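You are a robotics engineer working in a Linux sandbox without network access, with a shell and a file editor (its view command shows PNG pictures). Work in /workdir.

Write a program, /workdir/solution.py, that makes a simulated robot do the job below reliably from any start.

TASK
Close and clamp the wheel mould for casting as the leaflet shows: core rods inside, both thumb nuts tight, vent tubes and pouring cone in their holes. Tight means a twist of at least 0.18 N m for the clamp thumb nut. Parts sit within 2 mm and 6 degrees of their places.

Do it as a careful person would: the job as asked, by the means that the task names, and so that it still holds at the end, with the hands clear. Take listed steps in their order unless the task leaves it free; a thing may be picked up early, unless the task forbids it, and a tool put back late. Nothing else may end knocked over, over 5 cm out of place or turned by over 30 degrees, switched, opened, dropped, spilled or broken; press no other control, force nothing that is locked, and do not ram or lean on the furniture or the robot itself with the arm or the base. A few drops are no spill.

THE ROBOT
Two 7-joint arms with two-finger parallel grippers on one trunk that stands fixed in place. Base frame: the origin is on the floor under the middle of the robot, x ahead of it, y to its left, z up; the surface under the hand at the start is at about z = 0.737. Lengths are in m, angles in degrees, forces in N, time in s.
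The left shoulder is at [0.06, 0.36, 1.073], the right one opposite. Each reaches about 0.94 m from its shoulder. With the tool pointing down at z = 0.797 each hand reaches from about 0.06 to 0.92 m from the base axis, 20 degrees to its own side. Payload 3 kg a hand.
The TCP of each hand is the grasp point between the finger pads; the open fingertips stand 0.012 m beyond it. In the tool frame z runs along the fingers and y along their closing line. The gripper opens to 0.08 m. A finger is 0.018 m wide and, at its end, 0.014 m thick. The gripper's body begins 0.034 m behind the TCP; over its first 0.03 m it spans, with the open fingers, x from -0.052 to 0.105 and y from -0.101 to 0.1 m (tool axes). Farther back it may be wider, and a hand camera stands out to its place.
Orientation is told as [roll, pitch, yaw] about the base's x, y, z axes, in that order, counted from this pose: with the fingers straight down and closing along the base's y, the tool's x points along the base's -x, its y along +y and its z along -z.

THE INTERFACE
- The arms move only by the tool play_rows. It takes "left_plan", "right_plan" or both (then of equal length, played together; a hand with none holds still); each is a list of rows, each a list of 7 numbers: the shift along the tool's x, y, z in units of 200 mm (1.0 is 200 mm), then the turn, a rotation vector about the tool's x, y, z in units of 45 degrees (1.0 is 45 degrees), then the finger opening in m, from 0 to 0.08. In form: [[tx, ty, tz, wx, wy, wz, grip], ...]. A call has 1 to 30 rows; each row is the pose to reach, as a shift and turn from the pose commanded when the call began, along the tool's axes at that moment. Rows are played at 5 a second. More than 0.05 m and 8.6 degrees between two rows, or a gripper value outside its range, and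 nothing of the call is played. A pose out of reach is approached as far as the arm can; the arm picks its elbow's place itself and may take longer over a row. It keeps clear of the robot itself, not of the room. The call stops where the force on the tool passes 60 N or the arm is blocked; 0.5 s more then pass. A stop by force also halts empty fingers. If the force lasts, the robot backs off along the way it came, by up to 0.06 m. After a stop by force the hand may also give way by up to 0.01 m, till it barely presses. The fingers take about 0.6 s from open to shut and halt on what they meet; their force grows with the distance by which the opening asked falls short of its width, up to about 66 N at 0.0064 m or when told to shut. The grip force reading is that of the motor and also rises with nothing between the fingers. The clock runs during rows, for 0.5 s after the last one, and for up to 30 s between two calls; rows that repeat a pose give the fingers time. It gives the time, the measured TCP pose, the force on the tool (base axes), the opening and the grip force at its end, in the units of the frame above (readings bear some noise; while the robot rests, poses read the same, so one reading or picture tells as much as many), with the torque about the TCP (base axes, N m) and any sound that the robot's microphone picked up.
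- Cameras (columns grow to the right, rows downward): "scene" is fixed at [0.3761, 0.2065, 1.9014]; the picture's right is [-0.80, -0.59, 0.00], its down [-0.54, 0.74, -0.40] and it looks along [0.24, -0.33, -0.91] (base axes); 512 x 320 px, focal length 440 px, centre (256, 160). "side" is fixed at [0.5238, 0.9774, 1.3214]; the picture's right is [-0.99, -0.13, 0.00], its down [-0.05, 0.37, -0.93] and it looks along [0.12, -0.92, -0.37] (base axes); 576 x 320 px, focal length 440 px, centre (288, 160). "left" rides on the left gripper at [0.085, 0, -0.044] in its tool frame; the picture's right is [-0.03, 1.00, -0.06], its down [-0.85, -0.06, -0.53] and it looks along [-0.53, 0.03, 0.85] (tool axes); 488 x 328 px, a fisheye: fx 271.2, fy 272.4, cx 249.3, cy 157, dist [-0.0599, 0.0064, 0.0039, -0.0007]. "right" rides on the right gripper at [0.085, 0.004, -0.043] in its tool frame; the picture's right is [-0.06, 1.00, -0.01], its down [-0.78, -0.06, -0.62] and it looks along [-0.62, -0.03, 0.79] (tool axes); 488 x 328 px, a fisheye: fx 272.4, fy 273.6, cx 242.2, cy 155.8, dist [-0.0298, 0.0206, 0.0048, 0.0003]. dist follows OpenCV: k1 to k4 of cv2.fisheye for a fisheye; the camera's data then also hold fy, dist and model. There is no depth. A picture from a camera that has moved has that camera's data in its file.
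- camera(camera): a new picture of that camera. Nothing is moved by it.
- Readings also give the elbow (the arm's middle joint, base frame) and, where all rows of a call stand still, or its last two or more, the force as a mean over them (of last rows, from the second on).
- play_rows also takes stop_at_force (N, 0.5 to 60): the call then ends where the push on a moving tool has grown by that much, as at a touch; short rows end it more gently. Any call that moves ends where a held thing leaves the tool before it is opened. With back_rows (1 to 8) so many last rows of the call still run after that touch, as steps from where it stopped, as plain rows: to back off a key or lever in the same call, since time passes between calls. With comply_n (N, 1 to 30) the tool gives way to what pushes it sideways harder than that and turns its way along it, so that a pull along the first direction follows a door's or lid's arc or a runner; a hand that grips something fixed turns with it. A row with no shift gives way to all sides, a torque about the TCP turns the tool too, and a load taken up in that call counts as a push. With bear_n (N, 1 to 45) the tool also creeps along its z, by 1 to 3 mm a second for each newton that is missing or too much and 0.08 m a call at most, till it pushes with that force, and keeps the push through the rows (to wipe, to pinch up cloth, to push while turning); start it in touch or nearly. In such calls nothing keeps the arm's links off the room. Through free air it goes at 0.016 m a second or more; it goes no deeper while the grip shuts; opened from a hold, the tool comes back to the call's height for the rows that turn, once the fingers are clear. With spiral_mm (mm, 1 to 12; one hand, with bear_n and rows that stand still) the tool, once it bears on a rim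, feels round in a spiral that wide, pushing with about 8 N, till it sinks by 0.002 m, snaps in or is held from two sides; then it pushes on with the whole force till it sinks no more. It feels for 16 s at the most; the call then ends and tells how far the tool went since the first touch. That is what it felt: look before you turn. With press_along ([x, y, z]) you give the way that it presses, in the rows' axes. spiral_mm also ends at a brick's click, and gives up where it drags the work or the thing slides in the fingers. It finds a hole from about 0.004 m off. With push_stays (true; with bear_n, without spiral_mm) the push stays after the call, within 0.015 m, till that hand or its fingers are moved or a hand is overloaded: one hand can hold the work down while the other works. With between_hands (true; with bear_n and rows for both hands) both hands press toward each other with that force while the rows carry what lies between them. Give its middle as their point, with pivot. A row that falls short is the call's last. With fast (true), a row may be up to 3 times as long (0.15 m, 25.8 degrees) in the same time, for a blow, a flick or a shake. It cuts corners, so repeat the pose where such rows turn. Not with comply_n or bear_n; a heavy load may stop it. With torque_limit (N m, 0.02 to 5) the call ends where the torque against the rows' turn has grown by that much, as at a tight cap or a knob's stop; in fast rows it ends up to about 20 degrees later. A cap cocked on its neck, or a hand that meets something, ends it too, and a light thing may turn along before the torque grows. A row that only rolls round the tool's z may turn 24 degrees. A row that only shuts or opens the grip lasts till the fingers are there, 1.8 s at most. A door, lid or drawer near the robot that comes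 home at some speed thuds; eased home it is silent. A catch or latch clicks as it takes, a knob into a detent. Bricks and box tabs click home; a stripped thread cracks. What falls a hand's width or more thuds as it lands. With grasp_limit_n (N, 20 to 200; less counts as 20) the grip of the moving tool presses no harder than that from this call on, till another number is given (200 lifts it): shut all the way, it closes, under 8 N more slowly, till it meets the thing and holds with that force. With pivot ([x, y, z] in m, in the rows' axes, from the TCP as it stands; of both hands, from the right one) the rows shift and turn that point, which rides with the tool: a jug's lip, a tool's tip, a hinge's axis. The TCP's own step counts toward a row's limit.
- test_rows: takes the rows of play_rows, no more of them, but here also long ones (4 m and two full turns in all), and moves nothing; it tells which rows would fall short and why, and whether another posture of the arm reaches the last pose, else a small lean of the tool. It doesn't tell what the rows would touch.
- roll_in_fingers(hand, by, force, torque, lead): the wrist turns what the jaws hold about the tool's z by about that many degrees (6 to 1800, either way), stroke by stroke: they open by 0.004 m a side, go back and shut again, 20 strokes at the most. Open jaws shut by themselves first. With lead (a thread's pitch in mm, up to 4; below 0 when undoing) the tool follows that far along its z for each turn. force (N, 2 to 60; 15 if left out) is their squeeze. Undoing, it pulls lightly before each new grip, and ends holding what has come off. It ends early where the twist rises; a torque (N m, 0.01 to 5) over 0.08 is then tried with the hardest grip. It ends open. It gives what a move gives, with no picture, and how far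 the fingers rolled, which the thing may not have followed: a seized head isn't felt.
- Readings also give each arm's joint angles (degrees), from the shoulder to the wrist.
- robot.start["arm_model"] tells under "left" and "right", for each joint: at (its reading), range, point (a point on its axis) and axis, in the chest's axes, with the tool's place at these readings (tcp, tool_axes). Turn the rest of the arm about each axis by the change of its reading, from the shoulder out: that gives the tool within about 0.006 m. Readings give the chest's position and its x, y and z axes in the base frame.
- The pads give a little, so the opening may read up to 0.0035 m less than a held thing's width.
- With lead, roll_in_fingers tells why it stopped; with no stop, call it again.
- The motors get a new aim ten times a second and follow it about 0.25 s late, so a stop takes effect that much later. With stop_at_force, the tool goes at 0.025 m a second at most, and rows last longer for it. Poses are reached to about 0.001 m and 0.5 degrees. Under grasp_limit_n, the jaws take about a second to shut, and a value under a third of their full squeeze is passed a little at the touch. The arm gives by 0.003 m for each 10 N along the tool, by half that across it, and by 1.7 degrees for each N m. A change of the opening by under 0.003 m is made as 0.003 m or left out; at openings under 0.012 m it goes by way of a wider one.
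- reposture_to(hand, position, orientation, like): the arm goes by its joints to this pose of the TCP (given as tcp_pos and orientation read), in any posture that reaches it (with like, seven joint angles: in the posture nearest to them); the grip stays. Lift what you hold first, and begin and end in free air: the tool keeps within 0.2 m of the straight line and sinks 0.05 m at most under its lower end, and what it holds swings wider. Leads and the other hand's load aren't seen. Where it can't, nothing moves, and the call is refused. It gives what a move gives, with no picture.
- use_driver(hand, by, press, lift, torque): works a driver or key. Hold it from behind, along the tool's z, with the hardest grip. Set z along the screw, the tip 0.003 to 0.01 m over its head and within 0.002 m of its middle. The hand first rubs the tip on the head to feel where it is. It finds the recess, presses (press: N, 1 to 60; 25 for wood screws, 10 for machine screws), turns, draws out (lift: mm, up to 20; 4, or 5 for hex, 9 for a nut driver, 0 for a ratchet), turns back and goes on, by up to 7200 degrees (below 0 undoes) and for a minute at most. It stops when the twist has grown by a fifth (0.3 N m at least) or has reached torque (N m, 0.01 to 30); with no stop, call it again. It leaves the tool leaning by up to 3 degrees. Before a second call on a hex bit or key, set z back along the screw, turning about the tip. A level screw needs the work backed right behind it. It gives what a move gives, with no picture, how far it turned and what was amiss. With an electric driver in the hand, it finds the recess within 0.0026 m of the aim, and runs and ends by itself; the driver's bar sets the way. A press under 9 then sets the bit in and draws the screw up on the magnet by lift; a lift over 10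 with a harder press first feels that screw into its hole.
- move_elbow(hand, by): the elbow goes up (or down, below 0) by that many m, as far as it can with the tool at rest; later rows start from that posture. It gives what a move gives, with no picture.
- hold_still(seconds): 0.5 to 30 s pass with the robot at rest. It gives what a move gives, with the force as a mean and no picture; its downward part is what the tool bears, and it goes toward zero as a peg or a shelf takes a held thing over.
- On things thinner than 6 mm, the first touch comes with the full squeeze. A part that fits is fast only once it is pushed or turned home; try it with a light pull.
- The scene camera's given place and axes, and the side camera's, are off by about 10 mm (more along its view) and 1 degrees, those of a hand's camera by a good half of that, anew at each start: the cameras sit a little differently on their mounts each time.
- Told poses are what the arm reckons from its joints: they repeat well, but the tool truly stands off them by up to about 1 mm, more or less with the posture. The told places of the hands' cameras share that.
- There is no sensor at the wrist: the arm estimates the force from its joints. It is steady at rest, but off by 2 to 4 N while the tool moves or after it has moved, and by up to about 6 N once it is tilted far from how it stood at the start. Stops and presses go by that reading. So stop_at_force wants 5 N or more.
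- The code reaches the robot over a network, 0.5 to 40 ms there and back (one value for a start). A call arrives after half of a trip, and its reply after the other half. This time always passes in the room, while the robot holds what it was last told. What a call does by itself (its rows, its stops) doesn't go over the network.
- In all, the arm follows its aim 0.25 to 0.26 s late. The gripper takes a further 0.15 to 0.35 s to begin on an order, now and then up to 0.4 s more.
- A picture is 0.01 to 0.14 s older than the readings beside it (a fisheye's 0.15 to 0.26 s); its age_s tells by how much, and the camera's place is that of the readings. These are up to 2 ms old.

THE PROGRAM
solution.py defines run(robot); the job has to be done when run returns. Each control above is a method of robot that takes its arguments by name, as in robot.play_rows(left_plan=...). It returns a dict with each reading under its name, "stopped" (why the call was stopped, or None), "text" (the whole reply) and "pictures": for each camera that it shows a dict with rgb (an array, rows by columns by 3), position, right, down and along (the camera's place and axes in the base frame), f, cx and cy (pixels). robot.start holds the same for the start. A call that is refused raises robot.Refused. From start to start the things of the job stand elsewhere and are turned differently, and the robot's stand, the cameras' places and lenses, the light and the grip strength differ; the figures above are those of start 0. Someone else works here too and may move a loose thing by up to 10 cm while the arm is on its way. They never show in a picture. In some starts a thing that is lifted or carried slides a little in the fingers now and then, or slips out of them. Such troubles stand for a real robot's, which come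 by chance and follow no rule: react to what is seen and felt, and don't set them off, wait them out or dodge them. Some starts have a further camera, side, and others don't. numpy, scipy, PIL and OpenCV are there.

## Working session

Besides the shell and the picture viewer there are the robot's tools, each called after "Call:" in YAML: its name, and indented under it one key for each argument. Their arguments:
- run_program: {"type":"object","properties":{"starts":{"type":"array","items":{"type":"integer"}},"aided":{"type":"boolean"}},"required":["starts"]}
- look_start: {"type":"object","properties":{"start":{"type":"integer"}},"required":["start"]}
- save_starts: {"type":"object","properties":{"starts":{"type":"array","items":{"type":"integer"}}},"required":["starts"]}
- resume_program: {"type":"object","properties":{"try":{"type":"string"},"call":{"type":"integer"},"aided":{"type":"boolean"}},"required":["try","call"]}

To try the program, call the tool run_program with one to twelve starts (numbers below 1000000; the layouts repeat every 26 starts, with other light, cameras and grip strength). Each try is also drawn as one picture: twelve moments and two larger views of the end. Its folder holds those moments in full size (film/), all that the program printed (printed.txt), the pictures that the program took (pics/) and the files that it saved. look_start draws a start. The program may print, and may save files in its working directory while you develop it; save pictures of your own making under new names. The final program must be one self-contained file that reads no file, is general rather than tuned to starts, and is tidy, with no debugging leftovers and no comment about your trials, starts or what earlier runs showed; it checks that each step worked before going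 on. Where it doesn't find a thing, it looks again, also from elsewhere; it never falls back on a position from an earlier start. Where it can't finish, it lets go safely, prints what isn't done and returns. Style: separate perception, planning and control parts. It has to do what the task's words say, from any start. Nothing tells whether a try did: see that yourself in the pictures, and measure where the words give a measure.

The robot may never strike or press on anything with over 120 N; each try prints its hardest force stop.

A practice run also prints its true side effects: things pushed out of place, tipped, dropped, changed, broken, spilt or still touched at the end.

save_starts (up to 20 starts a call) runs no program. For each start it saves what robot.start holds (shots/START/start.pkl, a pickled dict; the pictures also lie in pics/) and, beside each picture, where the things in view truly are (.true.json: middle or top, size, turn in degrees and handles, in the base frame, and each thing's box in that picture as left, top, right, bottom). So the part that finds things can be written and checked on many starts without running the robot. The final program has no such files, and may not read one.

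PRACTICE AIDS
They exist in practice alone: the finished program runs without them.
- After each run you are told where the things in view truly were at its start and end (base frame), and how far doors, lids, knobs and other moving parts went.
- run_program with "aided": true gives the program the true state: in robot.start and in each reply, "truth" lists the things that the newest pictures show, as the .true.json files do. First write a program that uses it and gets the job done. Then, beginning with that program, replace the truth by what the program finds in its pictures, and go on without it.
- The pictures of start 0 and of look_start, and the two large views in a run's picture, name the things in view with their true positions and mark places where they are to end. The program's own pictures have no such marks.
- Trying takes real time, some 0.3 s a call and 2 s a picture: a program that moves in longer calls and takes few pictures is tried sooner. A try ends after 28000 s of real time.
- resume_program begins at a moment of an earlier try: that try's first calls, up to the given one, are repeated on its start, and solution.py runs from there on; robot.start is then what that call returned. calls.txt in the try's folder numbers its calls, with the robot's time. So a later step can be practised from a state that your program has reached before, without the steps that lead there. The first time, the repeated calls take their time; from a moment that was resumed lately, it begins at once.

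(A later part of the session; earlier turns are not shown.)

```bash
cd /workdir && cat src/20_fit.py src/30_find.py src/35_scene.py
```

```text
# ======================================================================================================
# Perception: cameras, fitting shapes to pictures, and finding the parts
# ======================================================================================================

class Part:
    """One thing in the room: its shape, its pose, the metres to a millimetre of its shape, and any squash."""

    def __init__(self, shape, pose, size, squash=1.0):
        self.shape, self.pose, self.size, self.squash = shape, pose, size, squash

    @property
    def origin(self):
        return self.pose[:3, 3]

    @property
    def middle(self):
        return self.to_base(self.shape.height / 2 * UP)

    def to_base(self, points):
        return transform(self.pose, np.asarray(points) * [1, self.squash, 1] * self.size)

    def to_own(self, points):
        return transform(inverse(self.pose), points) / [1, self.squash, 1] / self.size

    def skin(self):
        return self.to_base(self.shape.skin)

    def at(self, pose):
        return Part(self.shape, pose, self.size, self.squash)

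    def hides(self, eye, points, grow):
        eye, points = self.to_own(eye), self.to_own(points)
        return np.any([solid.blocks(eye, points, grow) for solid in self.shape.solids], axis=0)


def finger_blocks(gap):
    """The two fingers in the tool's frame, in millimetres."""
    sections = ((9.0, 0.0, 14.0, -7.0, 12.0), (10.0, 8.0, 21.0, -18.0, -7.0), (11.0, 12.0, 32.0, -45.0, -18.0))
    blocks = []
    for sign, (half_width, inner, outer, back, front) in itertools.product(BOTH, sections):
        near, far = sorted((sign * (gap / MM / 2 + inner), sign * (gap / MM / 2 + outer)))
        blocks.append(Block((-half_width, near, back), (half_width, far, front)))
    return blocks


def told_pose(picture):
    axes = np.column_stack([picture["right"], picture["down"], picture["along"]])
    return frame(Rotation.from_matrix(axes).as_matrix(), picture["position"])


class Mount:
    """How a camera sits on what carries it. The pose starts as the told one and is corrected by calibration."""

    def __init__(self, pose):
        self.pose = pose


class View:
    """A picture, with the pose of the tool that carried the camera. A fixed camera has no fingers."""

    def __init__(self, picture, mount, tool, gap=None):
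        self.image = picture["rgb"].astype(np.float32)
        self.mount, self.tool = mount, tool
        self.fingers = [] if gap is None else finger_blocks(gap)
        self.load = None
        self.focal = np.array([picture["f"], picture.get("fy", picture["f"])])
        self.centre = np.array([picture["cx"], picture["cy"]])
        self.distortion = picture.get("dist")

    @property
    def camera(self):
        return self.tool @ self.mount.pose

    @property
    def eye(self):
        return self.camera[:3, 3]

    def project(self, points):
        local = transform(inverse(self.camera), points)
        if self.distortion is None:
            gain = 1 / np.maximum(local[..., 2], 1e-6)
        else:
            radius = np.hypot(local[..., 0], local[..., 1]) + 1e-12
            angle = np.minimum(np.arctan2(radius, local[..., 2]), 1.6)
            gain = angle * np.polyval([*self.distortion[::-1], 1.0], angle ** 2) / radius
        return local[..., :2] * gain[..., None] * self.focal + self.centre

    def shows(self, points):
        """Which points lie inside the picture and not behind the fingers."""
        pixels = self.project(points)
        inside = (pixels > 4).all(1) & (pixels < np.array(self.image.shape[1::-1]) - 5).all(1)
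        inside &= np.linalg.norm((pixels - self.centre) / self.focal, axis=1) < 0.95
        to_tool = inverse(self.tool)
        eye, local = transform(to_tool, self.eye) / MM, transform(to_tool, points) / MM
        for block in self.fingers:
            inside[inside] = ~block.blocks(eye, local[inside], 1.2)
        return inside


def sample(image, pixels, method=cv2.INTER_LINEAR):
    pixels = pixels.astype(np.float32)
    return cv2.remap(image, pixels[..., 0], pixels[..., 1], method, borderMode=cv2.BORDER_REPLICATE)


class Outline:
    """The edges of a part that a view should show, and where the picture has them."""

    FAINT, CLEAR = 4.0, 16.0

    def __init__(self, part, view, others):
        self.view = view
        pixel = np.linalg.norm(part.middle - view.eye) / view.focal[0] / part.size
        self.slack = max(1.0, 0.35 / pixel)
        table = part.shape.edges(part.to_own(view.eye), pixel * (1.5 if part.shape.round else 3))
        points = part.to_base(table[:, :3])
        seen = view.shows(points) & ~part.hides(view.eye, points, -0.3)
        for other in [*others, view.load]:
            if other not in (part, None):
                seen &= ~other.hides(view.eye, points + 2 * MM * unit(view.eye - points), 0.8)
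        table, self.points = table[seen], points[seen]
        self.pixels, self.tint = view.project(self.points), table[:, 9:]
        self.tinted = self.tint.any(1)
        slope = np.stack([view.project(self.points + 1e-6 * step) - self.pixels for step in np.eye(3)], 2) / 1e-6
        along, inward = (np.einsum("nij,nj->ni", slope, table[:, i:i + 3] @ part.pose[:3, :3].T) for i in (3, 6))
        across = unit(along)[:, ::-1] * [-1, 1]
        self.normal = across * np.where((across * inward).sum(1) < 0, -1, 1)[:, None]
        self.gradient = np.einsum("ni,nij->nj", self.normal, slope)

    def __len__(self):
        return int(self.tinted.sum())

    def best_shift(self, span):
        """The shift in the picture that lays most of the outline on edges of the right colour change."""
        smooth = cv2.GaussianBlur(self.view.image, (0, 0), 1.3)
        shifts = np.array(list(itertools.product(np.arange(-span, span + 1, 1.5), repeat=2)))
        some = np.flatnonzero(self.tinted)[::len(self) // 200 + 1]
        pixels, rise = self.pixels[some, None] + shifts, 0
        for axis in (0, 1):
            change = sample(cv2.Sobel(smooth, cv2.CV_32F, 1 - axis, axis, scale=1 / 8), pixels)
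            rise = rise + np.einsum("nsc,nc->ns", change, self.tint[some]) * self.normal[some, axis, None]
        score = np.tanh(np.maximum(rise, 0) / 5).sum(0) * (1 - 0.1 * (shifts ** 2).sum(1) / span ** 2)
        return shifts[score.argmax()]

    def trace(self, reach, shift=(0.0, 0.0)):
        """For each sample: how many pixels inward its edge lies, and how clear that edge is (0 to 1)."""
        steps = np.arange(-reach - 1.5, reach + 1.6, 0.5)
        line = (self.pixels + shift)[:, None] + steps[:, None] * self.normal[:, None]
        sideways = (self.normal[:, ::-1] * [-1, 1])[:, None]
        profile = np.mean([sample(self.view.image, line + k * sideways, cv2.INTER_CUBIC) for k in (-1, 0, 1)], 0)
        change, places = profile[:, 3:] - profile[:, :-3], steps[3:] - 0.75
        size = np.linalg.norm(change, axis=2)
        fitting = np.where(self.tinted[:, None], 2 * np.einsum("nsc,nc->ns", change, self.tint), size * (reach < 3))
        strength = np.clip(fitting, 0, size)
        peak = (size[:, 1:-1] >= size[:, 2:]) & (size[:, 1:-1] > size[:, :-2])
        merit = peak * np.tanh(strength[:, 1:-1] / 30) * np.exp(-0.7 * (places[1:-1] / reach) ** 2)
        rows, best = np.arange(len(size)), merit.argmax(1) + 1
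        before, top, after = (size[rows, best + k] for k in (-1, 0, 1))
        found = places[best] + np.clip(0.25 * (before - after) / np.minimum(before - 2 * top + after, -1e-6), -1, 1)
        # The bright side of an edge spreads a little into the dark one.
        contrast = change[rows, best].sum(1) / (np.abs(profile[rows, best] + profile[rows, best + 3]).sum(1) + 3)
        clarity = np.clip((strength[rows, best] - self.FAINT) / (self.CLEAR - self.FAINT), 0, 1)
        return found + 0.33 * contrast, clarity * (merit.max(1) > 0)

    def equations(self, reach, span):
        """Offsets in pixels and their robust weights."""
        reach, shift = reach * self.slack, self.best_shift(span) if span else np.zeros(2)
        offset, clarity = self.trace(reach, shift)
        return offset + self.normal @ shift, clarity / (1 + (4 * offset / reach) ** 2) / (0.3 * reach) ** 2

    def motion_columns(self, pose):
        """How the samples move in the picture when the part shifts along and turns about a frame's axes."""
        lever = np.cross(self.points - pose[:3, 3], self.gradient)
        return np.hstack([self.gradient @ pose[:3, :3], np.radians(lever) @ pose[:3, :3]])

    def hits(self):
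        offset, clarity = self.trace(2 * self.slack)
        return ((np.abs(offset) < self.slack) & (clarity > 0.15))[self.tinted]


def outlines(parts, views, others):
    every = (Outline(part, view, others) for part, view in itertools.product(parts, views))
    return [outline for outline in every if len(outline) >= 6]


def support(parts, views, others):
    """The share of the parts' outlines that the pictures bear out."""
    hits = np.concatenate([np.zeros(4)] + [outline.hits() for outline in outlines(parts, views, others)])
    return float(hits.mean())


def twist(step):
    return frame(rotation(step[3:]), step[:3])


def spread(across, up, tilt, yaw):
    """How far a part may be from where it is thought to be, in millimetres and degrees."""
    return np.array([across * MM, across * MM, up * MM, tilt, tilt, yaw])


def fit(parts, views, others, doubt, span=0, reaches=(5, 3, 2, 2), about=None):
    """Move parts, as one body, onto their edges in the views, and tell how well they then fit.

    The doubt is told along and about the axes of the frame `about`. With a span, the outlines are first
    slid by up to that many pixels.
    """
    about = upright(parts[0].middle) if about is None else about
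    starts, total = [inverse(about) @ part.pose for part in parts], np.zeros(6)
    for index, reach in enumerate(reaches):
        matrix, pull = np.diag(doubt ** -2.0), -total / doubt ** 2
        for outline in outlines(parts, views, others):
            offset, weight = outline.equations(reach, 0 if index else span)
            columns = outline.motion_columns(about)
            matrix, pull = matrix + columns.T @ (columns * weight[:, None]), pull + columns.T @ (weight * offset)
        total += np.linalg.solve(matrix, pull)
        for part, start in zip(parts, starts):
            part.pose = about @ twist(total) @ start
    return support(parts, views, others)


def calibrate(bed, views, span, reaches):
    """Correct a hand camera's mount, with the bed's pose and the parts' size, from views of the bed.

    Each view may be shifted a little by itself, as the tool stands slightly off its told pose.
    """
    mount = views[0].mount
    doubt = np.concatenate([spread(10, 10, 0.02, 5), spread(6, 8, 0.7, 0.7), [0.03], [0.3 * MM] * 3 * len(views)])
    total = np.zeros(len(doubt))
    for index, reach in enumerate(reaches):
        matrix, pull = np.diag(doubt ** -2.0), -total / doubt ** 2
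        for number, view in enumerate(views):
            own = slice(13 + 3 * number, 16 + 3 * number)
            for outline in outlines([bed.at(shifted(bed.pose, total[own]))], [view], []):
                offset, weight = outline.equations(reach, span if index == 0 and view is views[-1] else 0)
                columns = np.zeros((len(offset), len(doubt)))
                columns[:, :6] = outline.motion_columns(bed.pose)
                columns[:, 6:12] = -outline.motion_columns(view.camera)
                columns[:, 12] = ((outline.points - bed.origin) * outline.gradient).sum(1)
                columns[:, own] = outline.gradient
                matrix, pull = matrix + columns.T @ (columns * weight[:, None]), pull + columns.T @ (weight * offset)
        step = np.linalg.solve(matrix, pull)
        total += step
        bed.pose, mount.pose = bed.pose @ twist(step[:6]), mount.pose @ twist(step[6:12])
        bed.size *= 1 + step[12]
    return support([bed], views, [])


def grid(pose, half_x, half_y, pitch):
    """Points in rows and columns on a level rectangle."""
    x, y = np.meshgrid(*(pitch * np.arange(-(half // pitch), half // pitch + 1) for half in (half_x, half_y)))
    return transform(pose, np.stack([x, y, 0 * x], -1))


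def is_teal(image):
    red, green, blue = np.moveaxis(np.log(cv2.blur(image, (3, 3)) + 8), 2, 0)
    return (green - red > 0.12) & (np.abs(blue - green) < 0.3)


Mat = namedtuple("Mat", "pose half_depth half_length")


def find_mat(views, around):
    """The teal mat, looked for on the level of the pose `around`. Its x points away from the robot."""
    points = grid(around, 0.45, 0.7, 0.004)
    teal = np.zeros(points.shape[:2], bool)
    for view in views:
        shown = view.shows(points.reshape(-1, 3)).reshape(teal.shape)
        teal |= shown & (sample(is_teal(view.image).astype(np.float32), view.project(points)) > 0.5)
    teal = cv2.morphologyEx(teal.astype(np.uint8), cv2.MORPH_OPEN, np.ones((3, 3)))
    count, labels, stats, _ = cv2.connectedComponentsWithStats(cv2.dilate(teal, np.ones((3, 3))))
    if count < 2 or stats[1:, cv2.CC_STAT_AREA].max() < 3000:
        return None
    patch = points[(labels == 1 + stats[1:, cv2.CC_STAT_AREA].argmax()) & (teal > 0)]
    middle, sides, angle = cv2.minAreaRect(patch[:, :2].astype(np.float32))
    yaw = wrapped(angle + 90 * (sides[0] > sides[1]), 180)
    return Mat(upright((*middle, around[2, 3]), yaw), min(sides) / 2, max(sides) / 2)


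class Scene:
    """What is known of the work place. The mould is the bed with all that has been put on it."""

    def __init__(self, mat, bed):
        self.mat, self.bed = mat, bed
        self.mould, self.loose, self.fixtures = [bed], [], []

    @property
    def floor(self):
        return self.mat.pose[2, 3]

    def things(self, *but):
        return [thing for thing in self.mould + self.loose + self.fixtures if thing not in but]

    def top(self, *but):
        return max(thing.skin()[:, 2].max() for thing in self.things(*but))

    def obstacles(self, *but):
        """Points on the things and on the leaflet, which stands along the mat's far edge and leans back."""
        foot = self.mat.pose @ frame(rotation([0, -60, 0]), (self.mat.half_depth + 0.008, 0, 0))
        leaflet = grid(foot @ upright((0.15, 0, 0)), 0.15, 0.24, 0.0099).reshape(-1, 3)
        return np.vstack([thing.skin() for thing in self.things(*but)] + [leaflet])
```

```bash
cd /workdir && cat src/40_plan.py src/50_arm.py
```

```text
# ======================================================================================================
# Planning: what an arm reaches, what a hand would touch, and how to take each part
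# ======================================================================================================

def tool_pose(origin, yaw, lean=0.0):
    """The tool with its camera looking toward `yaw` and its fingers leaning that way by `lean`."""
    return frame(rotation(yaw * UP) @ rotation([0, -lean, 0]) @ FINGERS_DOWN, origin)


class Reach:
    """The limits of one arm: how far it stretches and how far its wrist turns."""

    def __init__(self, start, side):
        model = start["arm_model"][side]
        points, along = np.array(model["point"]), np.array(model["tool_axes"][2])
        self.outward = 1 if side == "left" else -1
        self.shoulder = np.array(start["chest position"]) + points[0] @ np.array(start["chest axes"])
        self.length = np.linalg.norm(points[3] - points[0]) + np.linalg.norm(points[4] - points[3])
        hand = np.array(model["tcp"]) - points[4]
        self.hand_length, self.wrist_offset = hand @ along, np.linalg.norm(np.cross(hand, along))

    def spare(self, pose):
        """How much farther the arm could stretch at a pose."""
        along, ray = pose[:3, 2], pose[:3, 3] - self.shoulder
        wrist = ray - self.hand_length * along - self.wrist_offset * unit(ray - (ray @ along) * along)
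        return self.length - np.linalg.norm(wrist)

    def easy_yaw(self, point):
        """The yaw in the middle of the wrist's range: somewhat inward from looking away from the shoulder."""
        return bearing(point - self.shoulder) - 40 * self.outward

    def angles(self, pose):
        """A pose's tilt about the base's x and y, and its yaw as the wrist would reach it."""
        tilt, middle = swing(UP, -pose[:3, 2]), self.easy_yaw(pose[:3, 3])
        yaw = bearing(-(rotation(-tilt) @ pose[:3, 0]))
        return np.array([tilt[0], tilt[1], middle + wrapped(yaw - middle)])

    @staticmethod
    def axes(angles):
        return rotation([angles[0], angles[1], 0]) @ rotation(angles[2] * UP) @ FINGERS_DOWN

    def wrist_turn(self, pose):
        """How far the hand is turned anticlockwise from the middle of the wrist's range."""
        return self.angles(pose)[2] - self.easy_yaw(pose[:3, 3])

    def allows(self, pose):
        across = self.outward * (self.shoulder[1] - pose[1, 3])
        return self.spare(pose) > 0.008 and abs(self.wrist_turn(pose)) < 122 and across < pose[0, 3] + 0.03

    def nearest(self, pose):
        """A pose, drawn toward the shoulder as far as it takes to reach it."""
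        while self.spare(pose) < 0.01:
            pose = shifted(pose, 0.005 * unit((self.shoulder - pose[:3, 3]) * [1, 1, 0]))
        return pose


HAND_BODY = [Block((-30, -102, -120), (30, 102, -35)), Block((-54, -20, -120), (0, 20, -44)),
             Block((70, -20, -100), (100, 20, -44)), Block((30, -20, -110), (116, 20, -58)),
             Block((-60, -60, -260), (60, 60, -110))]
HAND_CORNERS = np.vstack([block.skin(1000) for block in HAND_BODY]) * MM

# How far down a standing part the fingertips may reach, in millimetres over its foot.
FINGERTIP_LEVEL = {PINK_HALF: 7.5, BLUE_HALF: 4.0, PLATE: 1.7, NUT: 3.0, ROD: 18.0, TUBE: 37.0, CONE: 33.0}
PITCHES = (0, 7, -7, 14, -14, 20, -20, 25, -25, 28, -28, 31, -31, 35, -35, 40, -40)
MARGINS = (12 * MM, 5 * MM)

# A grip: the tool's pose in the part's frame, and how wide the fingers are opened round it.
Grip = namedtuple("Grip", "hold opening")
Plan = namedtuple("Plan", "cost side grip start goal")


def guises(shape, pose):
    """The poses in which a part looks just the same."""
    return [pose @ upright((0, 0, 0), yaw) for yaw in range(0, 360, 15 if shape.round else 180)]


def width_of(part):
    return 2 * part.shape.half_width * part.size


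def grip_on(part, pitch, margin, along=0.0):
    """A grip that closes along the part's y and leans about it."""
    fingertip = (12 * np.cos(np.radians(pitch)) + 9 * abs(np.sin(np.radians(pitch)))) * MM
    place = np.array([along, 0, FINGERTIP_LEVEL[part.shape]]) * part.size + fingertip * UP
    return Grip(tool_pose(place, 0, pitch), width_of(part) + margin)


def clearance(tool, opening, obstacles):
    """The least room between the hand and the obstacles' points on a straight way down to a pose."""
    obstacles = obstacles[np.linalg.norm((obstacles - tool[:3, 3])[:, :2], axis=1) < 0.22]
    local = transform(inverse(tool), np.vstack([obstacles - rise * UP for rise in (0, 0.02, 0.05)])) / MM
    local = local[(local[:, 2] < 25) & (np.abs(local[:, :2]) < 130).all(1)]
    return min(block.distance(local).min(initial=99) for block in HAND_BODY + finger_blocks(opening)) * MM


def pose_cost(reach, tool, opening, obstacles, floor):
    """How awkward a pose is for an arm; infinite where it is out of reach or the hand has no room."""
    if not (reach.allows(tool) and reach.allows(shifted(tool, 0.1 * UP))):
        return np.inf
    room = min(clearance(tool, opening, obstacles), transform(tool, HAND_CORNERS)[:, 2].min() - floor)
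    if room < 0.5 * MM:
        return np.inf
    from_straight = reach.wrist_turn(tool) - 25 * reach.outward
    return 4 * MM / min(room, 12 * MM) + (from_straight / 100) ** 2 + 0.01 / min(reach.spare(tool), 0.2)


def plan_move(part, goal, reaches, scene, pitches=PITCHES):
    """The best arm and grip to take a part to a goal, or None."""
    best, obstacles = Plan(np.inf, *[None] * 4), scene.obstacles(part)
    offsets = (0.0,) if part.shape.round else (0.0, 15.0, -15.0, 30.0, -30.0)
    for margin, along, pitch, (side, reach) in itertools.product(MARGINS, offsets, pitches, reaches.items()):
        grip, ends = grip_on(part, pitch, margin, along), []
        cost = abs(pitch) / 5 + abs(along) / 6 + 2 * (margin < MARGINS[0])
        for choices in (guises(part.shape, part.pose), guises(part.shape, goal)):
            if cost < best.cost:
                costs = [pose_cost(reach, pose @ grip.hold, grip.opening, obstacles, scene.floor) for pose in choices]
                cost += min(costs)
                ends.append(choices[np.argmin(costs)])
        if cost < best.cost:
            best = Plan(cost, side, grip, *ends)
    return best if best.side else None


def free_spots(part, scene):
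    """Places on the near half of the mat where a part can be put down, those next to the bed first."""
    mat = scene.mat
    spots = grid(mat.pose @ upright((-0.35 * mat.half_depth, 0, 0)), 0.045, mat.half_length - 0.07, 0.02).reshape(-1, 3)
    obstacles = scene.obstacles(part)[::3, :2]
    room = np.array([np.linalg.norm(obstacles - spot[:2], axis=1).min() for spot in spots])
    room = np.minimum(room - part.shape.half_length * part.size, 0.05)
    order = np.argsort(np.linalg.norm(spots - scene.bed.origin, axis=1) - 5 * room)
    return spots[order][room[order] > 0.012]


# ======================================================================================================
# Control: moving an arm, and what a hand does with a part
# ======================================================================================================

class Arm:
    """One arm with its gripper and camera. Rows count from the aim, the pose that was last commanded."""

    ROW_SHIFT, ROW_TURN, ROWS_A_CALL = 0.035, 7.5, 30

    def __init__(self, robot, side, readings):
        self.robot, self.side, self.readings = robot, side, readings
        self.reach = Reach(robot.start, side)
        self.offset = np.zeros(3)
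        self.aim, self.opening = self.pose, 0.08
        self.told_mounts = [inverse(self.pose) @ told_pose(robot.start["pictures"][side])]
        self.mount = Mount(self.told_mounts[0])

    def reading(self, name):
        return np.array(self.readings[f"{self.side}_{name}"], float)

    @property
    def pose(self):
        axes = Rotation.from_euler("xyz", self.reading("orientation"), degrees=True).as_matrix() @ FINGERS_DOWN
        return frame(axes, self.reading("tcp_pos") + self.offset)

    @property
    def gap(self):
        return float(self.reading("finger_gap"))

    def call(self, control, **arguments):
        reply = getattr(self.robot, control)(**arguments)
        self.readings.update({name: value for name, value in reply.items() if name.startswith(("left_", "right_"))})
        return reply

    def play(self, poses, **options):
        """Play poses as the rows of one call. Tells whether they were played to the end."""
        steps = [inverse(self.aim) @ pose for pose in poses]
        rows = [[*(step[:3, 3] / 0.2), *(rotation_vector(step[:3, :3]) / 45), self.opening] for step in steps]
        reply = self.call("play_rows", **{f"{self.side}_plan": np.array(rows).tolist()}, **options)
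        astray = np.linalg.norm((self.pose - poses[-1])[:3, 3]) > 0.008
        done = not (reply["stopped"] or astray or "out of reach" in reply["text"])
        self.aim = poses[-1] if done and "bear_n" not in options else self.pose
        return done

    def path(self, stations, stride):
        """Poses from the aim through the stations, turning the way that the wrist can follow."""
        poses, here = [], self.aim
        for there in stations:
            first, last = self.reach.angles(here), self.reach.angles(there)
            way = there[:3, 3] - here[:3, 3]
            turn = np.linalg.norm((last - first)[:2]) + abs(last[2] - first[2])
            count = int(max(np.linalg.norm(way) / stride, turn / self.ROW_TURN)) + 1
            for share in np.linspace(0, 1, count + 1)[1:]:
                poses.append(frame(Reach.axes(first + share * (last - first)), here[:3, 3] + share * way))
            here = there
        return poses

    def move(self, *stations, stride=ROW_SHIFT, rest=0, **options):
        """Go through the stations. Tells whether the arm got there without being stopped."""
        poses = self.path(stations, stride) + [stations[-1]] * rest
        return all(self.play(poses[first:first + self.ROWS_A_CALL], **options)
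                   for first in range(0, len(poses), self.ROWS_A_CALL))

    def travel(self, goal, level):
        """Go up to a level, across, and down to a goal."""
        level = max(level, min(goal[2, 3], self.aim[2, 3]))
        stations = [at_height(pose, max(level, pose[2, 3])) for pose in (self.aim, goal)]
        if not self.move(*stations, goal, rest=4):
            raise Setback(f"the {self.side} arm was stopped on its way")

    def settle(self, goal, point, off, askew):
        """Trim the aim till the tool is less than `off` and `askew` from a goal, judged at a point of its load.

        The motors pass over very small steps, so each trim goes by way of a little detour upward. As each
        landing scatters, later trims are smaller.
        """
        for attempt in range(10):
            mend = goal @ inverse(self.pose)
            turn, shift = rotation_vector(mend[:3, :3]), transform(mend, point) - point
            turning = np.linalg.norm(turn * [0.4, 0.4, 1]) > askew
            if np.linalg.norm(shift * [1, 1, 0.15]) < off and not turning:
                break
            gain = 1.0 if np.linalg.norm(shift) > 1.2 * MM else 0.7 / (1 + 0.3 * attempt)
            aim = shifted(turned(self.aim, gain * turn * turning, point), gain * shift)
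            detour = shifted(turned(aim, 3 * UP * turning, point), 6 * MM * UP)
            self.play([detour, detour, shifted(aim, 3 * MM * UP), aim, aim])
        note('      settle', attempt, shift / MM, turn)

    def descend(self, level, force=7.0, stride=1.3 * MM):
        """Go straight down to a level, or till something is touched. Tells whether the level was reached."""
        line = self.aim
        if self.move(at_height(line, level), stride=stride, stop_at_force=force):
            return True
        self.aim = at_height(line, self.aim[2, 3])
        return False

    def rise(self, height, stride=0.01):
        """Go straight up into free air, where the measured pose shows where the aim is."""
        self.move(shifted(self.aim, height * UP), stride=stride, rest=2)
        miss = inverse(self.aim) @ self.pose
        if np.linalg.norm(miss[:3, 3]) > 1.5 * MM or np.linalg.norm(rotation_vector(miss[:3, :3])) > 0.9:
            self.aim = self.pose

    def set_opening(self, opening, **options):
        self.opening = float(np.clip(opening, 0, 0.08))
        self.play([self.aim] * 3, **options)

    def look(self):
        """A picture of the hand's camera. The tool's and the camera's readings are averaged, as both are noisy."""
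        picture = self.robot.camera(camera=self.side)["pictures"][self.side]
        camera = shifted(told_pose(picture), self.offset)
        self.told_mounts.append(inverse(self.pose) @ camera)
        tool = camera @ inverse(np.mean(self.told_mounts, axis=0))
        return View(picture, self.mount, shifted(tool, (self.pose[:3, 3] - tool[:3, 3]) / 2), self.gap)
```

```bash
cd /workdir && for f in dev/wrap.py dev/common.py dev/ex5.py dev/ex8.py dev/t7.py tools/lib.py tools/pics.py tools/hist.py tools/replay.py tools/truth.py; do echo "### $f"; cat $f; done
```

```text
### dev/wrap.py


import pickle as _pk, time as _tm, traceback as _tb
np.set_printoptions(precision=2, suppress=True, linewidth=200)
class Tap:
    """Development only: records every call."""
    def __init__(s, robot):
        if 'left' not in robot.start['pictures']:
            for c in ('left', 'right', 'scene'):
                r = robot.camera(camera=c); robot.start['pictures'].update(r['pictures'])
            robot.start['truth'] = r.get('truth')
        s.r = robot; s.start = robot.start; s.Refused = robot.Refused; s.log = [('start', {}, robot.start)]; s.truth = robot.start.get('truth')
    def __getattr__(s, n):
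        def f(**kw):
            r = getattr(s.r, n)(**kw); s.log.append((n, kw, r))
            if r.get('truth'): s.truth = r['truth']
            odd = [l for l in r['text'].split('\n') if not l.startswith(('left_', 'right_', 'chest', 'clock', 'taken', 'stops so far', 'hardest', 'left joints', 'right joints'))]
            if odd and 'as much as was asked' not in odd[0]: print(f'   [{len(s.log) - 1}] {n}', ' | '.join(odd).replace('the commanded pose is now the measured one', '').replace('(the readings are from after the stop)', '')[:330])
            return r
        return f
_SH = {'clamp bed': BED, 'pink mould half': PINK_HALF, 'blue mould half': BLUE_HALF, 'pressure plate': PLATE, 'clamp thumb nut': NUT, 'pouring cone': CONE, 'brass core rod': ROD, 'vent tube': TUBE}
def true_parts(T, size):
    return [Part(_SH[t['name']], upright(t['centre'][:2] + [t['foot_top_z'][0]], t['yaw']), size) for t in T if t['name'] in _SH]
def note(*a):
    print(f"[{len(TAP.log) - 1} t={[r['clock'] for _, _, r in TAP.log if 'clock' in r][-1]:.0f}]", *a)
_run = run
def run(robot):
    global TAP
    TAP = Tap(robot); t = _tm.process_time()
    try:
        _run(TAP)
    except Exception:
        print(_tb.format_exc()); raise
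    finally:
        _pk.dump(TAP.log, open('log.pkl', 'wb')); print('cpu', round(_tm.process_time() - t))
### dev/common.py


def calib(arm, bed):
    inward = -arm.reach.outward
    views = []
    for dx, dy, h, yaw, lean in ((0.03, 0, .16, 0, 0), (0.04, 0, .095, 0, 0), (0.06, 0, .105, 0, 25), (0, 0, .10, 0, -20), (0, -.02, .095, -30, 0), (0, .03, .095, 90, 0), (-0.02, .01, .095, 155, 0)):
        g = tool_pose(bed.origin + [dx, dy * inward, h], yaw * inward, lean)
        if not arm.reach.allows(g): note('skip', dx, dy, h, yaw, lean); continue
        arm.travel(g, bed.origin[2] + 0.11); views.append(arm.look())
        sup = calibrate(bed, views, 30, (8, 6, 4, 3, 2, 2))
    sup = calibrate(bed, views, 0, (2, 2, 2))
    note(arm.side, np.array(sup), bed.origin / MM, bed.size / MM)

def park(arm, z0):
    g = tool_pose([0.42, 0.34 * arm.reach.outward, z0 + 0.22], 0)
    if np.linalg.norm((g - arm.aim)[:3, 3]) > 0.02: arm.travel(g, z0 + 0.16)

def rel(p, bed): 
    d = inverse(bed.pose) @ p.pose
    return d[:3, 3] / bed.size, rotation_vector(d[:3, :3])

### dev/ex5.py


def run(robot):
    rd = dict(robot.start); arms = {s: Arm(robot, s, rd) for s in ('left', 'right')}
    T = robot.start['truth']; size = [t for t in T if t['name'] == 'teal project board'][0]['size'][0] / 0.7 * MM
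    parts = true_parts(T, size); bed = [p for p in parts if p.shape is BED][0]; z0 = bed.origin[2]
    park(arms['right'], z0); calib(arms['left'], bed); park(arms['left'], z0)
    b2 = bed.at(bed.pose); calib(arms['right'], b2); park(arms['right'], z0)
    A = arms['right']; A.offset = bed.origin - b2.origin; A.aim = shifted(A.aim, A.offset); note('offset', A.offset / MM)
    dz = bed.origin[2] - z0; z0 += dz
    for p in parts:
        if p is not bed: p.pose = shifted(p.pose, dz * UP); p.size = bed.size
    fwd = bed.pose[:3, 1] * np.sign(bed.pose[0, 1]); site = upright(bed.origin, bearing(fwd)); s = bed.size
    fix = [Part(RACK, site @ upright(np.array([110, 180, 0]) * s, 90), s), Part(STAND, site @ upright(np.array([110, -150, 0]) * s), s)]
    leaf = transform(site, np.array([[213 + h * 0.5, y, h * 0.866] for h in range(0, 300, 15) for y in range(-220, 221, 15)]) * s)
    top = BED_FLOOR + 2 * HALF_HEIGHT
    steps = [(PINK_HALF, BED, [0, 0, BED_FLOOR], FENCE_TOP)] + [(ROD, PINK_HALF, k * CORE + 3 * UP, HUB_HEIGHT) for k in BOTH] + [(BLUE_HALF, PINK_HALF, 18 * UP, 33), (PLATE, BED, top * UP, STUD_TOP)] \
        + [(NUT, BED, k * STUD + 54.5 * UP, STUD_TOP) for k in BOTH] + [(TUBE, BLUE_HALF, k * VENT + 5 * UP, 26) for k in BOTH] + [(CONE, BLUE_HALF, 5 * UP, 26)]
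    placed = [bed]
    for shape, hs, seat, entry in steps:
        host = [p for p in placed if p.shape is hs][0]; seat = np.array(seat, float)
        part = [p for p in parts if p.shape is shape and p not in placed][0]
        others = [p for p in parts + fix if p is not part]
        obst = np.vstack([p.skin() for p in others] + [leaf])
        t0 = _tm.process_time()
        plan = plan_move(part, host.pose @ upright(seat * s), {k: a.reach for k, a in arms.items()}, obst, z0)
        A = arms[plan.side]; park(arms['left' if plan.side == 'right' else 'right'], z0)
        note('=====', shape.name, plan.side, round(plan.cost, 2), A.reach.angles(plan.start @ plan.hold), A.reach.angles(plan.goal @ plan.hold), round(_tm.process_time() - t0, 1))
        part.pose = plan.start; ingoal = inverse(host.pose) @ plan.goal
        level = z0 + 0.125; A.opening = 0.08; d_entry = (entry - seat[2]) * s
        views = []
        for h in (0.07, 0.04):
            A.travel(shifted(plan.goal @ plan.hold, (d_entry + h) * UP), level if not views else 0); views.append(A.look())
        for p in placed:
            if not p.shape.round:
                p0 = p.origin.copy(); sup = fit(p, views, others, spread(1, 0.5, 0.02, .5), reaches=(5, 3, 2, 2)); note('  host', p.shape.name, round(sup, 2), (p.origin - p0) / MM, *rel(p, bed))
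        views = []
        for h in (0.085, 0.035):
            A.travel(shifted(part.pose @ plan.hold, h * UP), level if not views else 0); views.append(A.look())
            p0 = part.origin.copy(); sup = fit(part, views, others, spread(3, 0.2, 0.05, 3 if not shape.round else 0.01), span=8 if len(views) == 1 else 0)
            note('  fit', round(sup, 2), (part.origin - p0) / MM)
        A.set_opening(opening_for(part))
        g = part.pose @ plan.hold
        A.settle(shifted(g, 0.035 * UP), g[:3, 3] + 0.035 * UP, 0.4 * MM, 0.4)
        A.descend(g[2, 3], stride=4 * MM); A.move(A.aim)
        views.append(A.look()); p0 = part.origin.copy(); sup = fit(part, views, others, spread(1, 0.3, 0.05, 1 if not shape.round else 0.01), reaches=(2, 2)); note('  fit', round(sup, 2), (part.origin - p0) / MM)
        A.set_opening(0, grasp_limit_n=20 if shape in (PINK_HALF, BLUE_HALF) else 40); note('  gap', A.gap, width_of(part), A.reading('gripper_force'), A.reading('contact_force'))
        held = inverse(A.pose) @ part.pose
        def inhand(v, d):
            part.pose = v.tool @ held
            sup = fit(part, [v], others, np.array(d) * [MM, MM, MM, 1, 1, 1], reaches=(5, 3, 2, 2), about=v.tool)
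            h2 = inverse(v.tool) @ part.pose; note('  inhand', round(sup, 2), h2[:3, 3] / MM, (h2 - held)[:3, 3] / MM, rotation_vector(h2[:3, :3] @ held[:3, :3].T), A.gap, A.reading('contact_force'))
            return h2
        A.rise(0.02, 0.004); A.rise(0.06, 0.02); held = inhand(A.look(), [.003, 1, .003, .05, .003, .01 if shape.round else 1])
        goal = host.pose @ ingoal; g = goal @ inverse(held)
        up = (d_entry + 0.003) * UP
        A.travel(shifted(g, up + 0.02 * UP), z0 + 0.11 + held[2, 3]); inhand(A.look(), [.5, .3, .05, .05, .05, .01 if shape.round else .3])
        A.move(shifted(g, up), stride=0.004, rest=1); A.settle(shifted(g, up), goal[:3, 3] + up, 0.2 * MM, 0.6 if shape.round else 0.15)
        def where(tag):
            d = inverse(goal) @ A.pose @ held
            note('  ', tag, d[:3, 3] / MM, rotation_vector(d[:3, :3]), 'F', A.reading('contact_force'), 'T', A.reading('wrist_torque'), A.gap); return d[2, 3]
        for dx, dy in ((0, 0), (.6, 0), (-.6, 0), (0, .5), (0, -.5), (1.2, 0), (-1.2, 0)):
            if dx or dy:
                o = goal[:3, :3] @ [dx * MM, dy * MM, 0]; A.move(at_height(A.aim, g[2, 3] + up[2])); A.settle(shifted(g, up + o), goal[:3, 3] + up, 0.2 * MM, 0.6 if shape.round else 0.15)
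            z = 1
            for k in range(4):
                A.descend(g[2, 3] - 0.01, force=7 if k == 0 else 10); z, zb = where(f'down {dx} {dy} entry {d_entry / MM:.1f}'), z
                if zb - z < 0.7 * MM: break
            A.look()
            if z < d_entry - 3 * MM or shape is NUT: break
        if shape is NUT:
            for k in range(3):
                r = A.call('roll_in_fingers', hand=A.side, by=1500, force=20, torque=0.25, lead=1.0); A.aim = A.pose; where('roll'); A.look()
                print([(t['name'], t['centre'], t['foot_top_z'], t['yaw'], t['tilt']) for t in TAP.truth if _SH.get(t['name']) in (shape, BED)])
                if 'twist' in r['text'] or r['stopped']: break
        A.set_opening(opening_for(part)); A.rise(0.05); part.pose = goal; v = A.look()
        sup = fit(part, [v], others, spread(.3, 5, 0.3, .01 if shape.round else .3), span=10); note('  result', round(sup, 2), *rel(part, bed))
        print([(t['name'], t['centre'], t['foot_top_z'], t['yaw'], t['tilt']) for t in TAP.truth if _SH.get(t['name']) in (shape, BED)])
        placed.append(part)
    for A in arms.values(): park(A, z0)
### dev/ex8.py


def run(robot):
    rd = dict(robot.start); L, R = Arm(robot, 'left', rd), Arm(robot, 'right', rd)
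    def st():
        n = min([t for t in TAP.truth if 'nut' in t['name']], key=lambda t: -t['centre'][2]); b = [t for t in TAP.truth if 'bed' in t['name']][0]
        return n['centre'], n['yaw'], b['centre'][:2], b['yaw']
    bed = [p for p in true_parts(TAP.truth, MM) if p.shape is BED][0]; z0 = bed.origin[2]
    L.opening = 0; c = L.aim[:3, 3].copy(); yaw = L.reach.angles(L.aim)[2]
    def roll(A, c, y0, y1, dz, step=22, **kw):
        n = int(abs(y1 - y0) / step) + 1
        return A.play([tool_pose(c + dz * k * UP, y0 + (y1 - y0) * k) for k in np.linspace(0, 1, n + 1)[1:]], **kw)
    def roll(A, by, dz, step=22, **kw):
        n = int(abs(by) / step) + 1
        return A.play([A.aim @ upright((0, 0, dz * k), by * k) for k in np.linspace(0, 1, n + 1)[1:]], **kw)
    for k in range(14):
        by = L.reach.angles(L.aim)[2] + 130
        ok = roll(L, by, by / 360 * MM, torque_limit=0.4)
        note(k, ok, L.reading('wrist_torque')[2], L.reading('contact_force')[2], *st())
        L.set_opening(0.034)
        if not ok: break
        roll(L, -170, 0); L.set_opening(0, grasp_limit_n=30)
    L.set_opening(0.034); L.rise(0.06)
    ax = bed.pose[:3, 0] * np.sign(bed.pose[1, 0])
    g = tool_pose(bed.origin + ax * 0.06 + 0.061 * UP, bearing(-ax), 30); L.opening = 0.07
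    L.travel(g, z0 + 0.13); L.set_opening(0, grasp_limit_n=40); note(L.gap, L.reading('contact_force'), *st()); L.look()
    R.opening = 0.04; n = st()[0]
    R.travel(tool_pose(np.array(n) + 0.008 * UP, 110), z0 + 0.13); R.set_opening(0, grasp_limit_n=200); note(R.gap, R.reading('contact_force'), R.reading('wrist_torque'), *st()); L.look()
    robot.camera(camera='scene'); robot.camera(camera='side')
    for j in range(5):
        for k in range(7):
            ok = roll(R, 16, 0); print(round(R.reach.angles(R.pose)[2], 1), R.reading('wrist_torque')[2], L.reading('contact_force')[0], st()[0][2], st()[1], st()[3], [t['foot_top_z'][1] for t in TAP.truth if 'plate' in t['name']], end=' | ')
        R.set_opening(0.036); note('open', R.reading('wrist_torque'), *st()); roll(R, -112, 0); note(R.reading('wrist_torque')); R.set_opening(0)
### dev/t7.py
exec(open('/workdir/tools/lib.py').read())
from truth import things
for st in eval(sys.argv[1]):
    d=pickle.load(open(f'shots/{st}/start.pkl','rb')); sc=true_scene(things(st)); bed=sc.bed; s=bed.size
    R={k:Reach(d,k) for k in('left','right')}; out=[]; t0=time.time()
    for sh,pl in [(PINK_HALF,10.5*UP)]+[(ROD,k*CORE+13.5*UP) for k in BOTH]+[(BLUE_HALF,28.5*UP),(PLATE,46.5*UP)]+[(NUT,k*STUD+54.5*UP) for k in BOTH]+[(TUBE,k*VENT+36*UP) for k in BOTH]+[(CONE,36*UP)]:
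        c=[p for p in sc.loose if p.shape is sh]; goal=bed.pose@upright(pl*s)
        if not c: sc.mould.append(Part(sh,goal,s)); continue
        p=c[0]; P=plan_move(p,goal,R,sc,(0,) if sh is NUT else PITCHES); tag=''
        if P is None:
            tag='STAGE '
            for spot in free_spots(p,sc)[::8]:
                P=plan_move(p,upright(spot),R,sc)
                if P: break
        if P is None: out.append(f'{sh.name} NONE')
        elif tag or P.cost>3.2: out.append(f"{tag}{sh.name.split()[-1]} {P.side[0]} c{P.cost:.1f} p{-rotation_vector(P.grip.hold[:3,:3]@FINGERS_DOWN)[1]:.0f} a{P.grip.hold[0,3]/MM:.0f} m{(P.grip.opening-width_of(p))/MM:.0f}")
        sc.loose.remove(p); p.pose=goal; sc.mould.append(p)
    ax=bed.pose[:3,0]*np.sign(bed.pose[1,0])
    print(st,round(time.time()-t0),[int(R[k].spare(tool_pose(bed.origin+R[k].outward*ax*66*s+.07*UP,0))/MM) for k in R],*out,sep=' | ',flush=True)
### tools/lib.py
import os; os.environ.setdefault('OPENBLAS_NUM_THREADS','1')
import sys,glob,pickle,time
sys.path.insert(0,'/workdir/tools')
from mont import mont
for _f in sorted(glob.glob('/workdir/src/*.py')): exec(compile(open(_f).read(),_f,'exec'))
np.set_printoptions(precision=2,suppress=True,linewidth=170)
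SH={'clamp bed':BED,'pink mould half':PINK_HALF,'blue mould half':BLUE_HALF,'pressure plate':PLATE,'clamp thumb nut':NUT,'pouring cone':CONE,'brass core rod':ROD,'vent tube':TUBE}
def true_parts(T):
    s=[t for t in T if t['name']=='teal project board'][0]['size'][0]/0.7*MM
    return [Part(SH[t['name']],upright(t['centre'][:2]+[t['foot_top_z'][0]],t['yaw']),s) for t in T if t['name'] in SH]
def draw(view,parts,others=None,fx=3,crop=None,flip=True):
    im=cv2.resize(view.image.clip(0,255).astype('u1'),None,fx=fx,fy=fx,interpolation=cv2.INTER_CUBIC); P=[]
    for p in parts:
        for o in outlines([p],[view],parts if others is None else others):
            off,cl=o.trace(2*o.slack); off=off/o.slack; P.append(o.pixels)
            for a,g in zip(o.pixels,(abs(off)<1)&(cl>.15)): cv2.circle(im,tuple(np.int32((a*fx+(fx-1)/2)*16)),14,(255,255,0) if g else (255,0,255),-1,cv2.LINE_AA,4)
    if crop:
        c=(view.project(parts[0].middle)*fx).astype(int); w,h=crop
        x=int(np.clip(c[0]-w//2,0,im.shape[1]-w)); y=int(np.clip(c[1]-h//2,0,im.shape[0]-h)); im=im[y:y+h,x:x+w]
    return im[::-1,::-1] if flip else im
def true_scene(T):
    parts=true_parts(T); bed=[p for p in parts if p.shape is BED][0]; s=bed.size
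    fwd=bed.pose[:3,1]*np.sign(bed.pose[0,1]); site=upright(bed.origin,bearing(fwd))
    sc=Scene(Mat(site@upright((45*s,0,0)),155*s,350*s),bed); sc.loose=[p for p in parts if p is not bed]
    sc.fixtures=[Part(RACK,site@upright(np.array([110,180,0])*s,90),s),Part(STAND,site@upright(np.array([110,-150,0])*s),s)]
    return sc
### tools/pics.py
"""pics.py RUN 'calls' cols fx [crop]  -- montage of the camera calls (rotated 180)"""
import sys,glob,pickle
sys.path.insert(0,'/workdir/tools')
from mont import mont
L=pickle.load(open(glob.glob(f'/workdir/runs/{int(sys.argv[1]):03d}_*')[0]+'/log.pkl','rb'))
cams=[i for i,(n,k,r) in enumerate(L) if n=='camera']
if len(sys.argv)==2: print(cams); sys.exit()
want=eval(sys.argv[2])
idx=[i for i in cams if i in want] if isinstance(want,range) else [max(c for c in cams if c<=w) for w in want]
crop=eval(sys.argv[5]) if len(sys.argv)>5 else (0,328,0,576)
def im(i):
    c=L[i][1]['camera']; a=L[i][2]['pictures'][c]['rgb']
    return (a[::-1,::-1] if c in('left','right') else a)[crop[0]:crop[1],crop[2]:crop[3]]
mont([im(i) for i in idx],int(sys.argv[3]),float(sys.argv[4]),labels=[f"{i} {L[i][1]['camera']}" for i in idx])
### tools/hist.py
"""hist.py RUN name -- changes of the true poses over a run (aided)"""
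import sys,glob,pickle
L=pickle.load(open(glob.glob(f'/workdir/runs/{int(sys.argv[1]):03d}_*')[0]+'/log.pkl','rb'))
seen=set()
for i,(n,k,r) in enumerate(L):
    for t in r.get('truth') or []:
        key=(t['name'],tuple(t.get('centre',[])),t['tilt'])
        if sys.argv[2] in t['name'] and key not in seen: seen.add(key); print(i,n,*key,t['yaw'],t['foot_top_z'],{k:v for k,v in t.items() if k not in('name','centre','size','yaw','tilt','foot_top_z','box')} or '')
### tools/replay.py
"""Replays a run's log through a program (no checks on the commands), for offline study."""
import glob,pickle
class Done(BaseException): pass
class Replay:
    class Refused(Exception): pass
    def __init__(s,run,upto=10**9):
        s.L=pickle.load(open(glob.glob(f'/workdir/runs/{run:03d}_*')[0]+'/log.pkl','rb')); s.start=s.L[0][2]; s.i=0; s.upto=upto
    def __getattr__(s,n):
        def f(**kw):
            s.i+=1
            if s.i>=len(s.L) or s.i>s.upto or s.L[s.i][0]!=n: raise Done(f'{s.i} {n}')
            return s.L[s.i][2]
        return f
def load_views(run,Arm):
    """All hand views of a run, by call number, with uncalibrated mounts."""
    R=Replay(run); rd=dict(R.start); arms={s:Arm(R,s,rd) for s in('left','right')}; V={}
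    for i,(n,kw,r) in enumerate(R.L):
        if n=='camera':
            if kw['camera'] in arms: R.i=i-1; V[i]=arms[kw['camera']].look(); V[i].side=kw['camera']; V[i].truth=r.get('truth')
        else: rd.update(r)
    return R,arms,V
### tools/truth.py
import json,glob,pickle,sys
def things(s):
    out={}
    for f in glob.glob(f'/workdir/shots/{s}/pics/*.true.json'):
        for t in json.load(open(f))['things']:
            out[(t['name'],tuple(t.get('centre',t.get('top',[]))))]=t
    return sorted(out.values(),key=lambda t:t['name'])
if __name__=='__main__':
    for s in map(int,sys.argv[1:]):
        d=pickle.load(open(f'/workdir/shots/{s}/start.pkl','rb'))
        print('---',s,d['left_tcp_pos'],d['right_tcp_pos'],d['right_orientation'],list(d['pictures']))
        for t in things(s): print('  ',t['name'],t.get('centre'),t['size'],t['yaw'],t['tilt'],t['foot_top_z'], {k:v for k,v in t.items() if k not in('name','centre','size','yaw','tilt','foot_top_z','box')} or '')
```

```bash
cd /workdir && ls shots/4 shots/4/pics runs/013_start24 | head -40; python3 -c "
import json
t=json.load(open('shots/4/pics/000_scene.true.json'))
print(json.dumps(t)[:3500])
"
```

```text
runs/013_start24:
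calls.txt
film
film.png
log.pkl
pics
printed.txt
solution.py

shots/4:
pics
start.pkl

shots/4/pics:
000_left.json
000_left.png
000_left.true.json
000_right.json
000_right.png
000_right.true.json
000_scene.json
000_scene.png
000_scene.true.json
000_side.json
000_side.png
000_side.true.json
{"time_s": 0.0, "things": [{"name": "pink mould half", "centre": [0.637, 0.218, 0.759], "size": [0.097, 0.053, 0.021], "yaw": -19.0, "tilt": 0, "foot_top_z": [0.748, 0.769], "box": [172, 148, 205, 189]}, {"name": "blue mould half", "centre": [0.72, -0.157, 0.757], "size": [0.097, 0.053, 0.018], "yaw": 62.0, "tilt": 0, "foot_top_z": [0.748, 0.766], "box": [308, 121, 350, 156]}, {"name": "pressure plate", "centre": [0.792, 0.045, 0.752], "size": [0.152, 0.047, 0.008], "yaw": -86.0, "tilt": 0, "foot_top_z": [0.748, 0.756], "box": [226, 103, 283, 123]}, {"name": "brass core rod", "centre": [0.777, 0.301, 0.765], "size": [0.006, 0.006, 0.029], "yaw": -51.0, "tilt": 0, "foot_top_z": [0.75, 0.78]}, {"name": "vent tube", "centre": [0.788, 0.214, 0.777], "size": [0.005, 0.005, 0.054], "yaw": 170.0, "tilt": 0, "foot_top_z": [0.75, 0.804]}, {"name": "brass core rod", "centre": [0.782, 0.258, 0.765], "size": [0.006, 0.006, 0.029], "yaw": 88.0, "tilt": 0, "foot_top_z": [0.75, 0.78]}, {"name": "vent tube", "centre": [0.793, 0.171, 0.777], "size": [0.005, 0.005, 0.054], "yaw": 88.0, "tilt": 0, "foot_top_z": [0.75, 0.804]}, {"name": "pouring cone", "centre": [0.792, -0.082, 0.771], "size": [0.033, 0.033, 0.045], "yaw": 92.0, "tilt": 0, "foot_top_z": [0.748, 0.793], "box": [296, 103, 309, 116]}, {"name": "clamp thumb nut", "centre": [0.878, -0.079, 0.755], "size": [0.025, 0.025, 0.014], "yaw": 40.0, "tilt": 0, "foot_top_z": [0.748, 0.762], "box": [294, 77, 304, 88]}, {"name": "clamp thumb nut", "centre":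 [0.782, -0.278, 0.755], "size": [0.025, 0.025, 0.014], "yaw": -76.0, "tilt": 0, "foot_top_z": [0.748, 0.762], "box": [366, 112, 377, 122]}, {"name": "clamp bed", "centre": [0.7, 0.047, 0.778], "size": [0.166, 0.082, 0.059], "yaw": -83.0, "tilt": 0, "foot_top_z": [0.748, 0.808], "box": [221, 127, 286, 164]}, {"name": "teal project board", "centre": [0.743, 0.052, 0.752], "size": [0.682, 0.302, 0.024], "yaw": -83.0, "tilt": 0, "foot_top_z": [0.74, 0.764], "box": [123, 65, 381, 201]}]}
```

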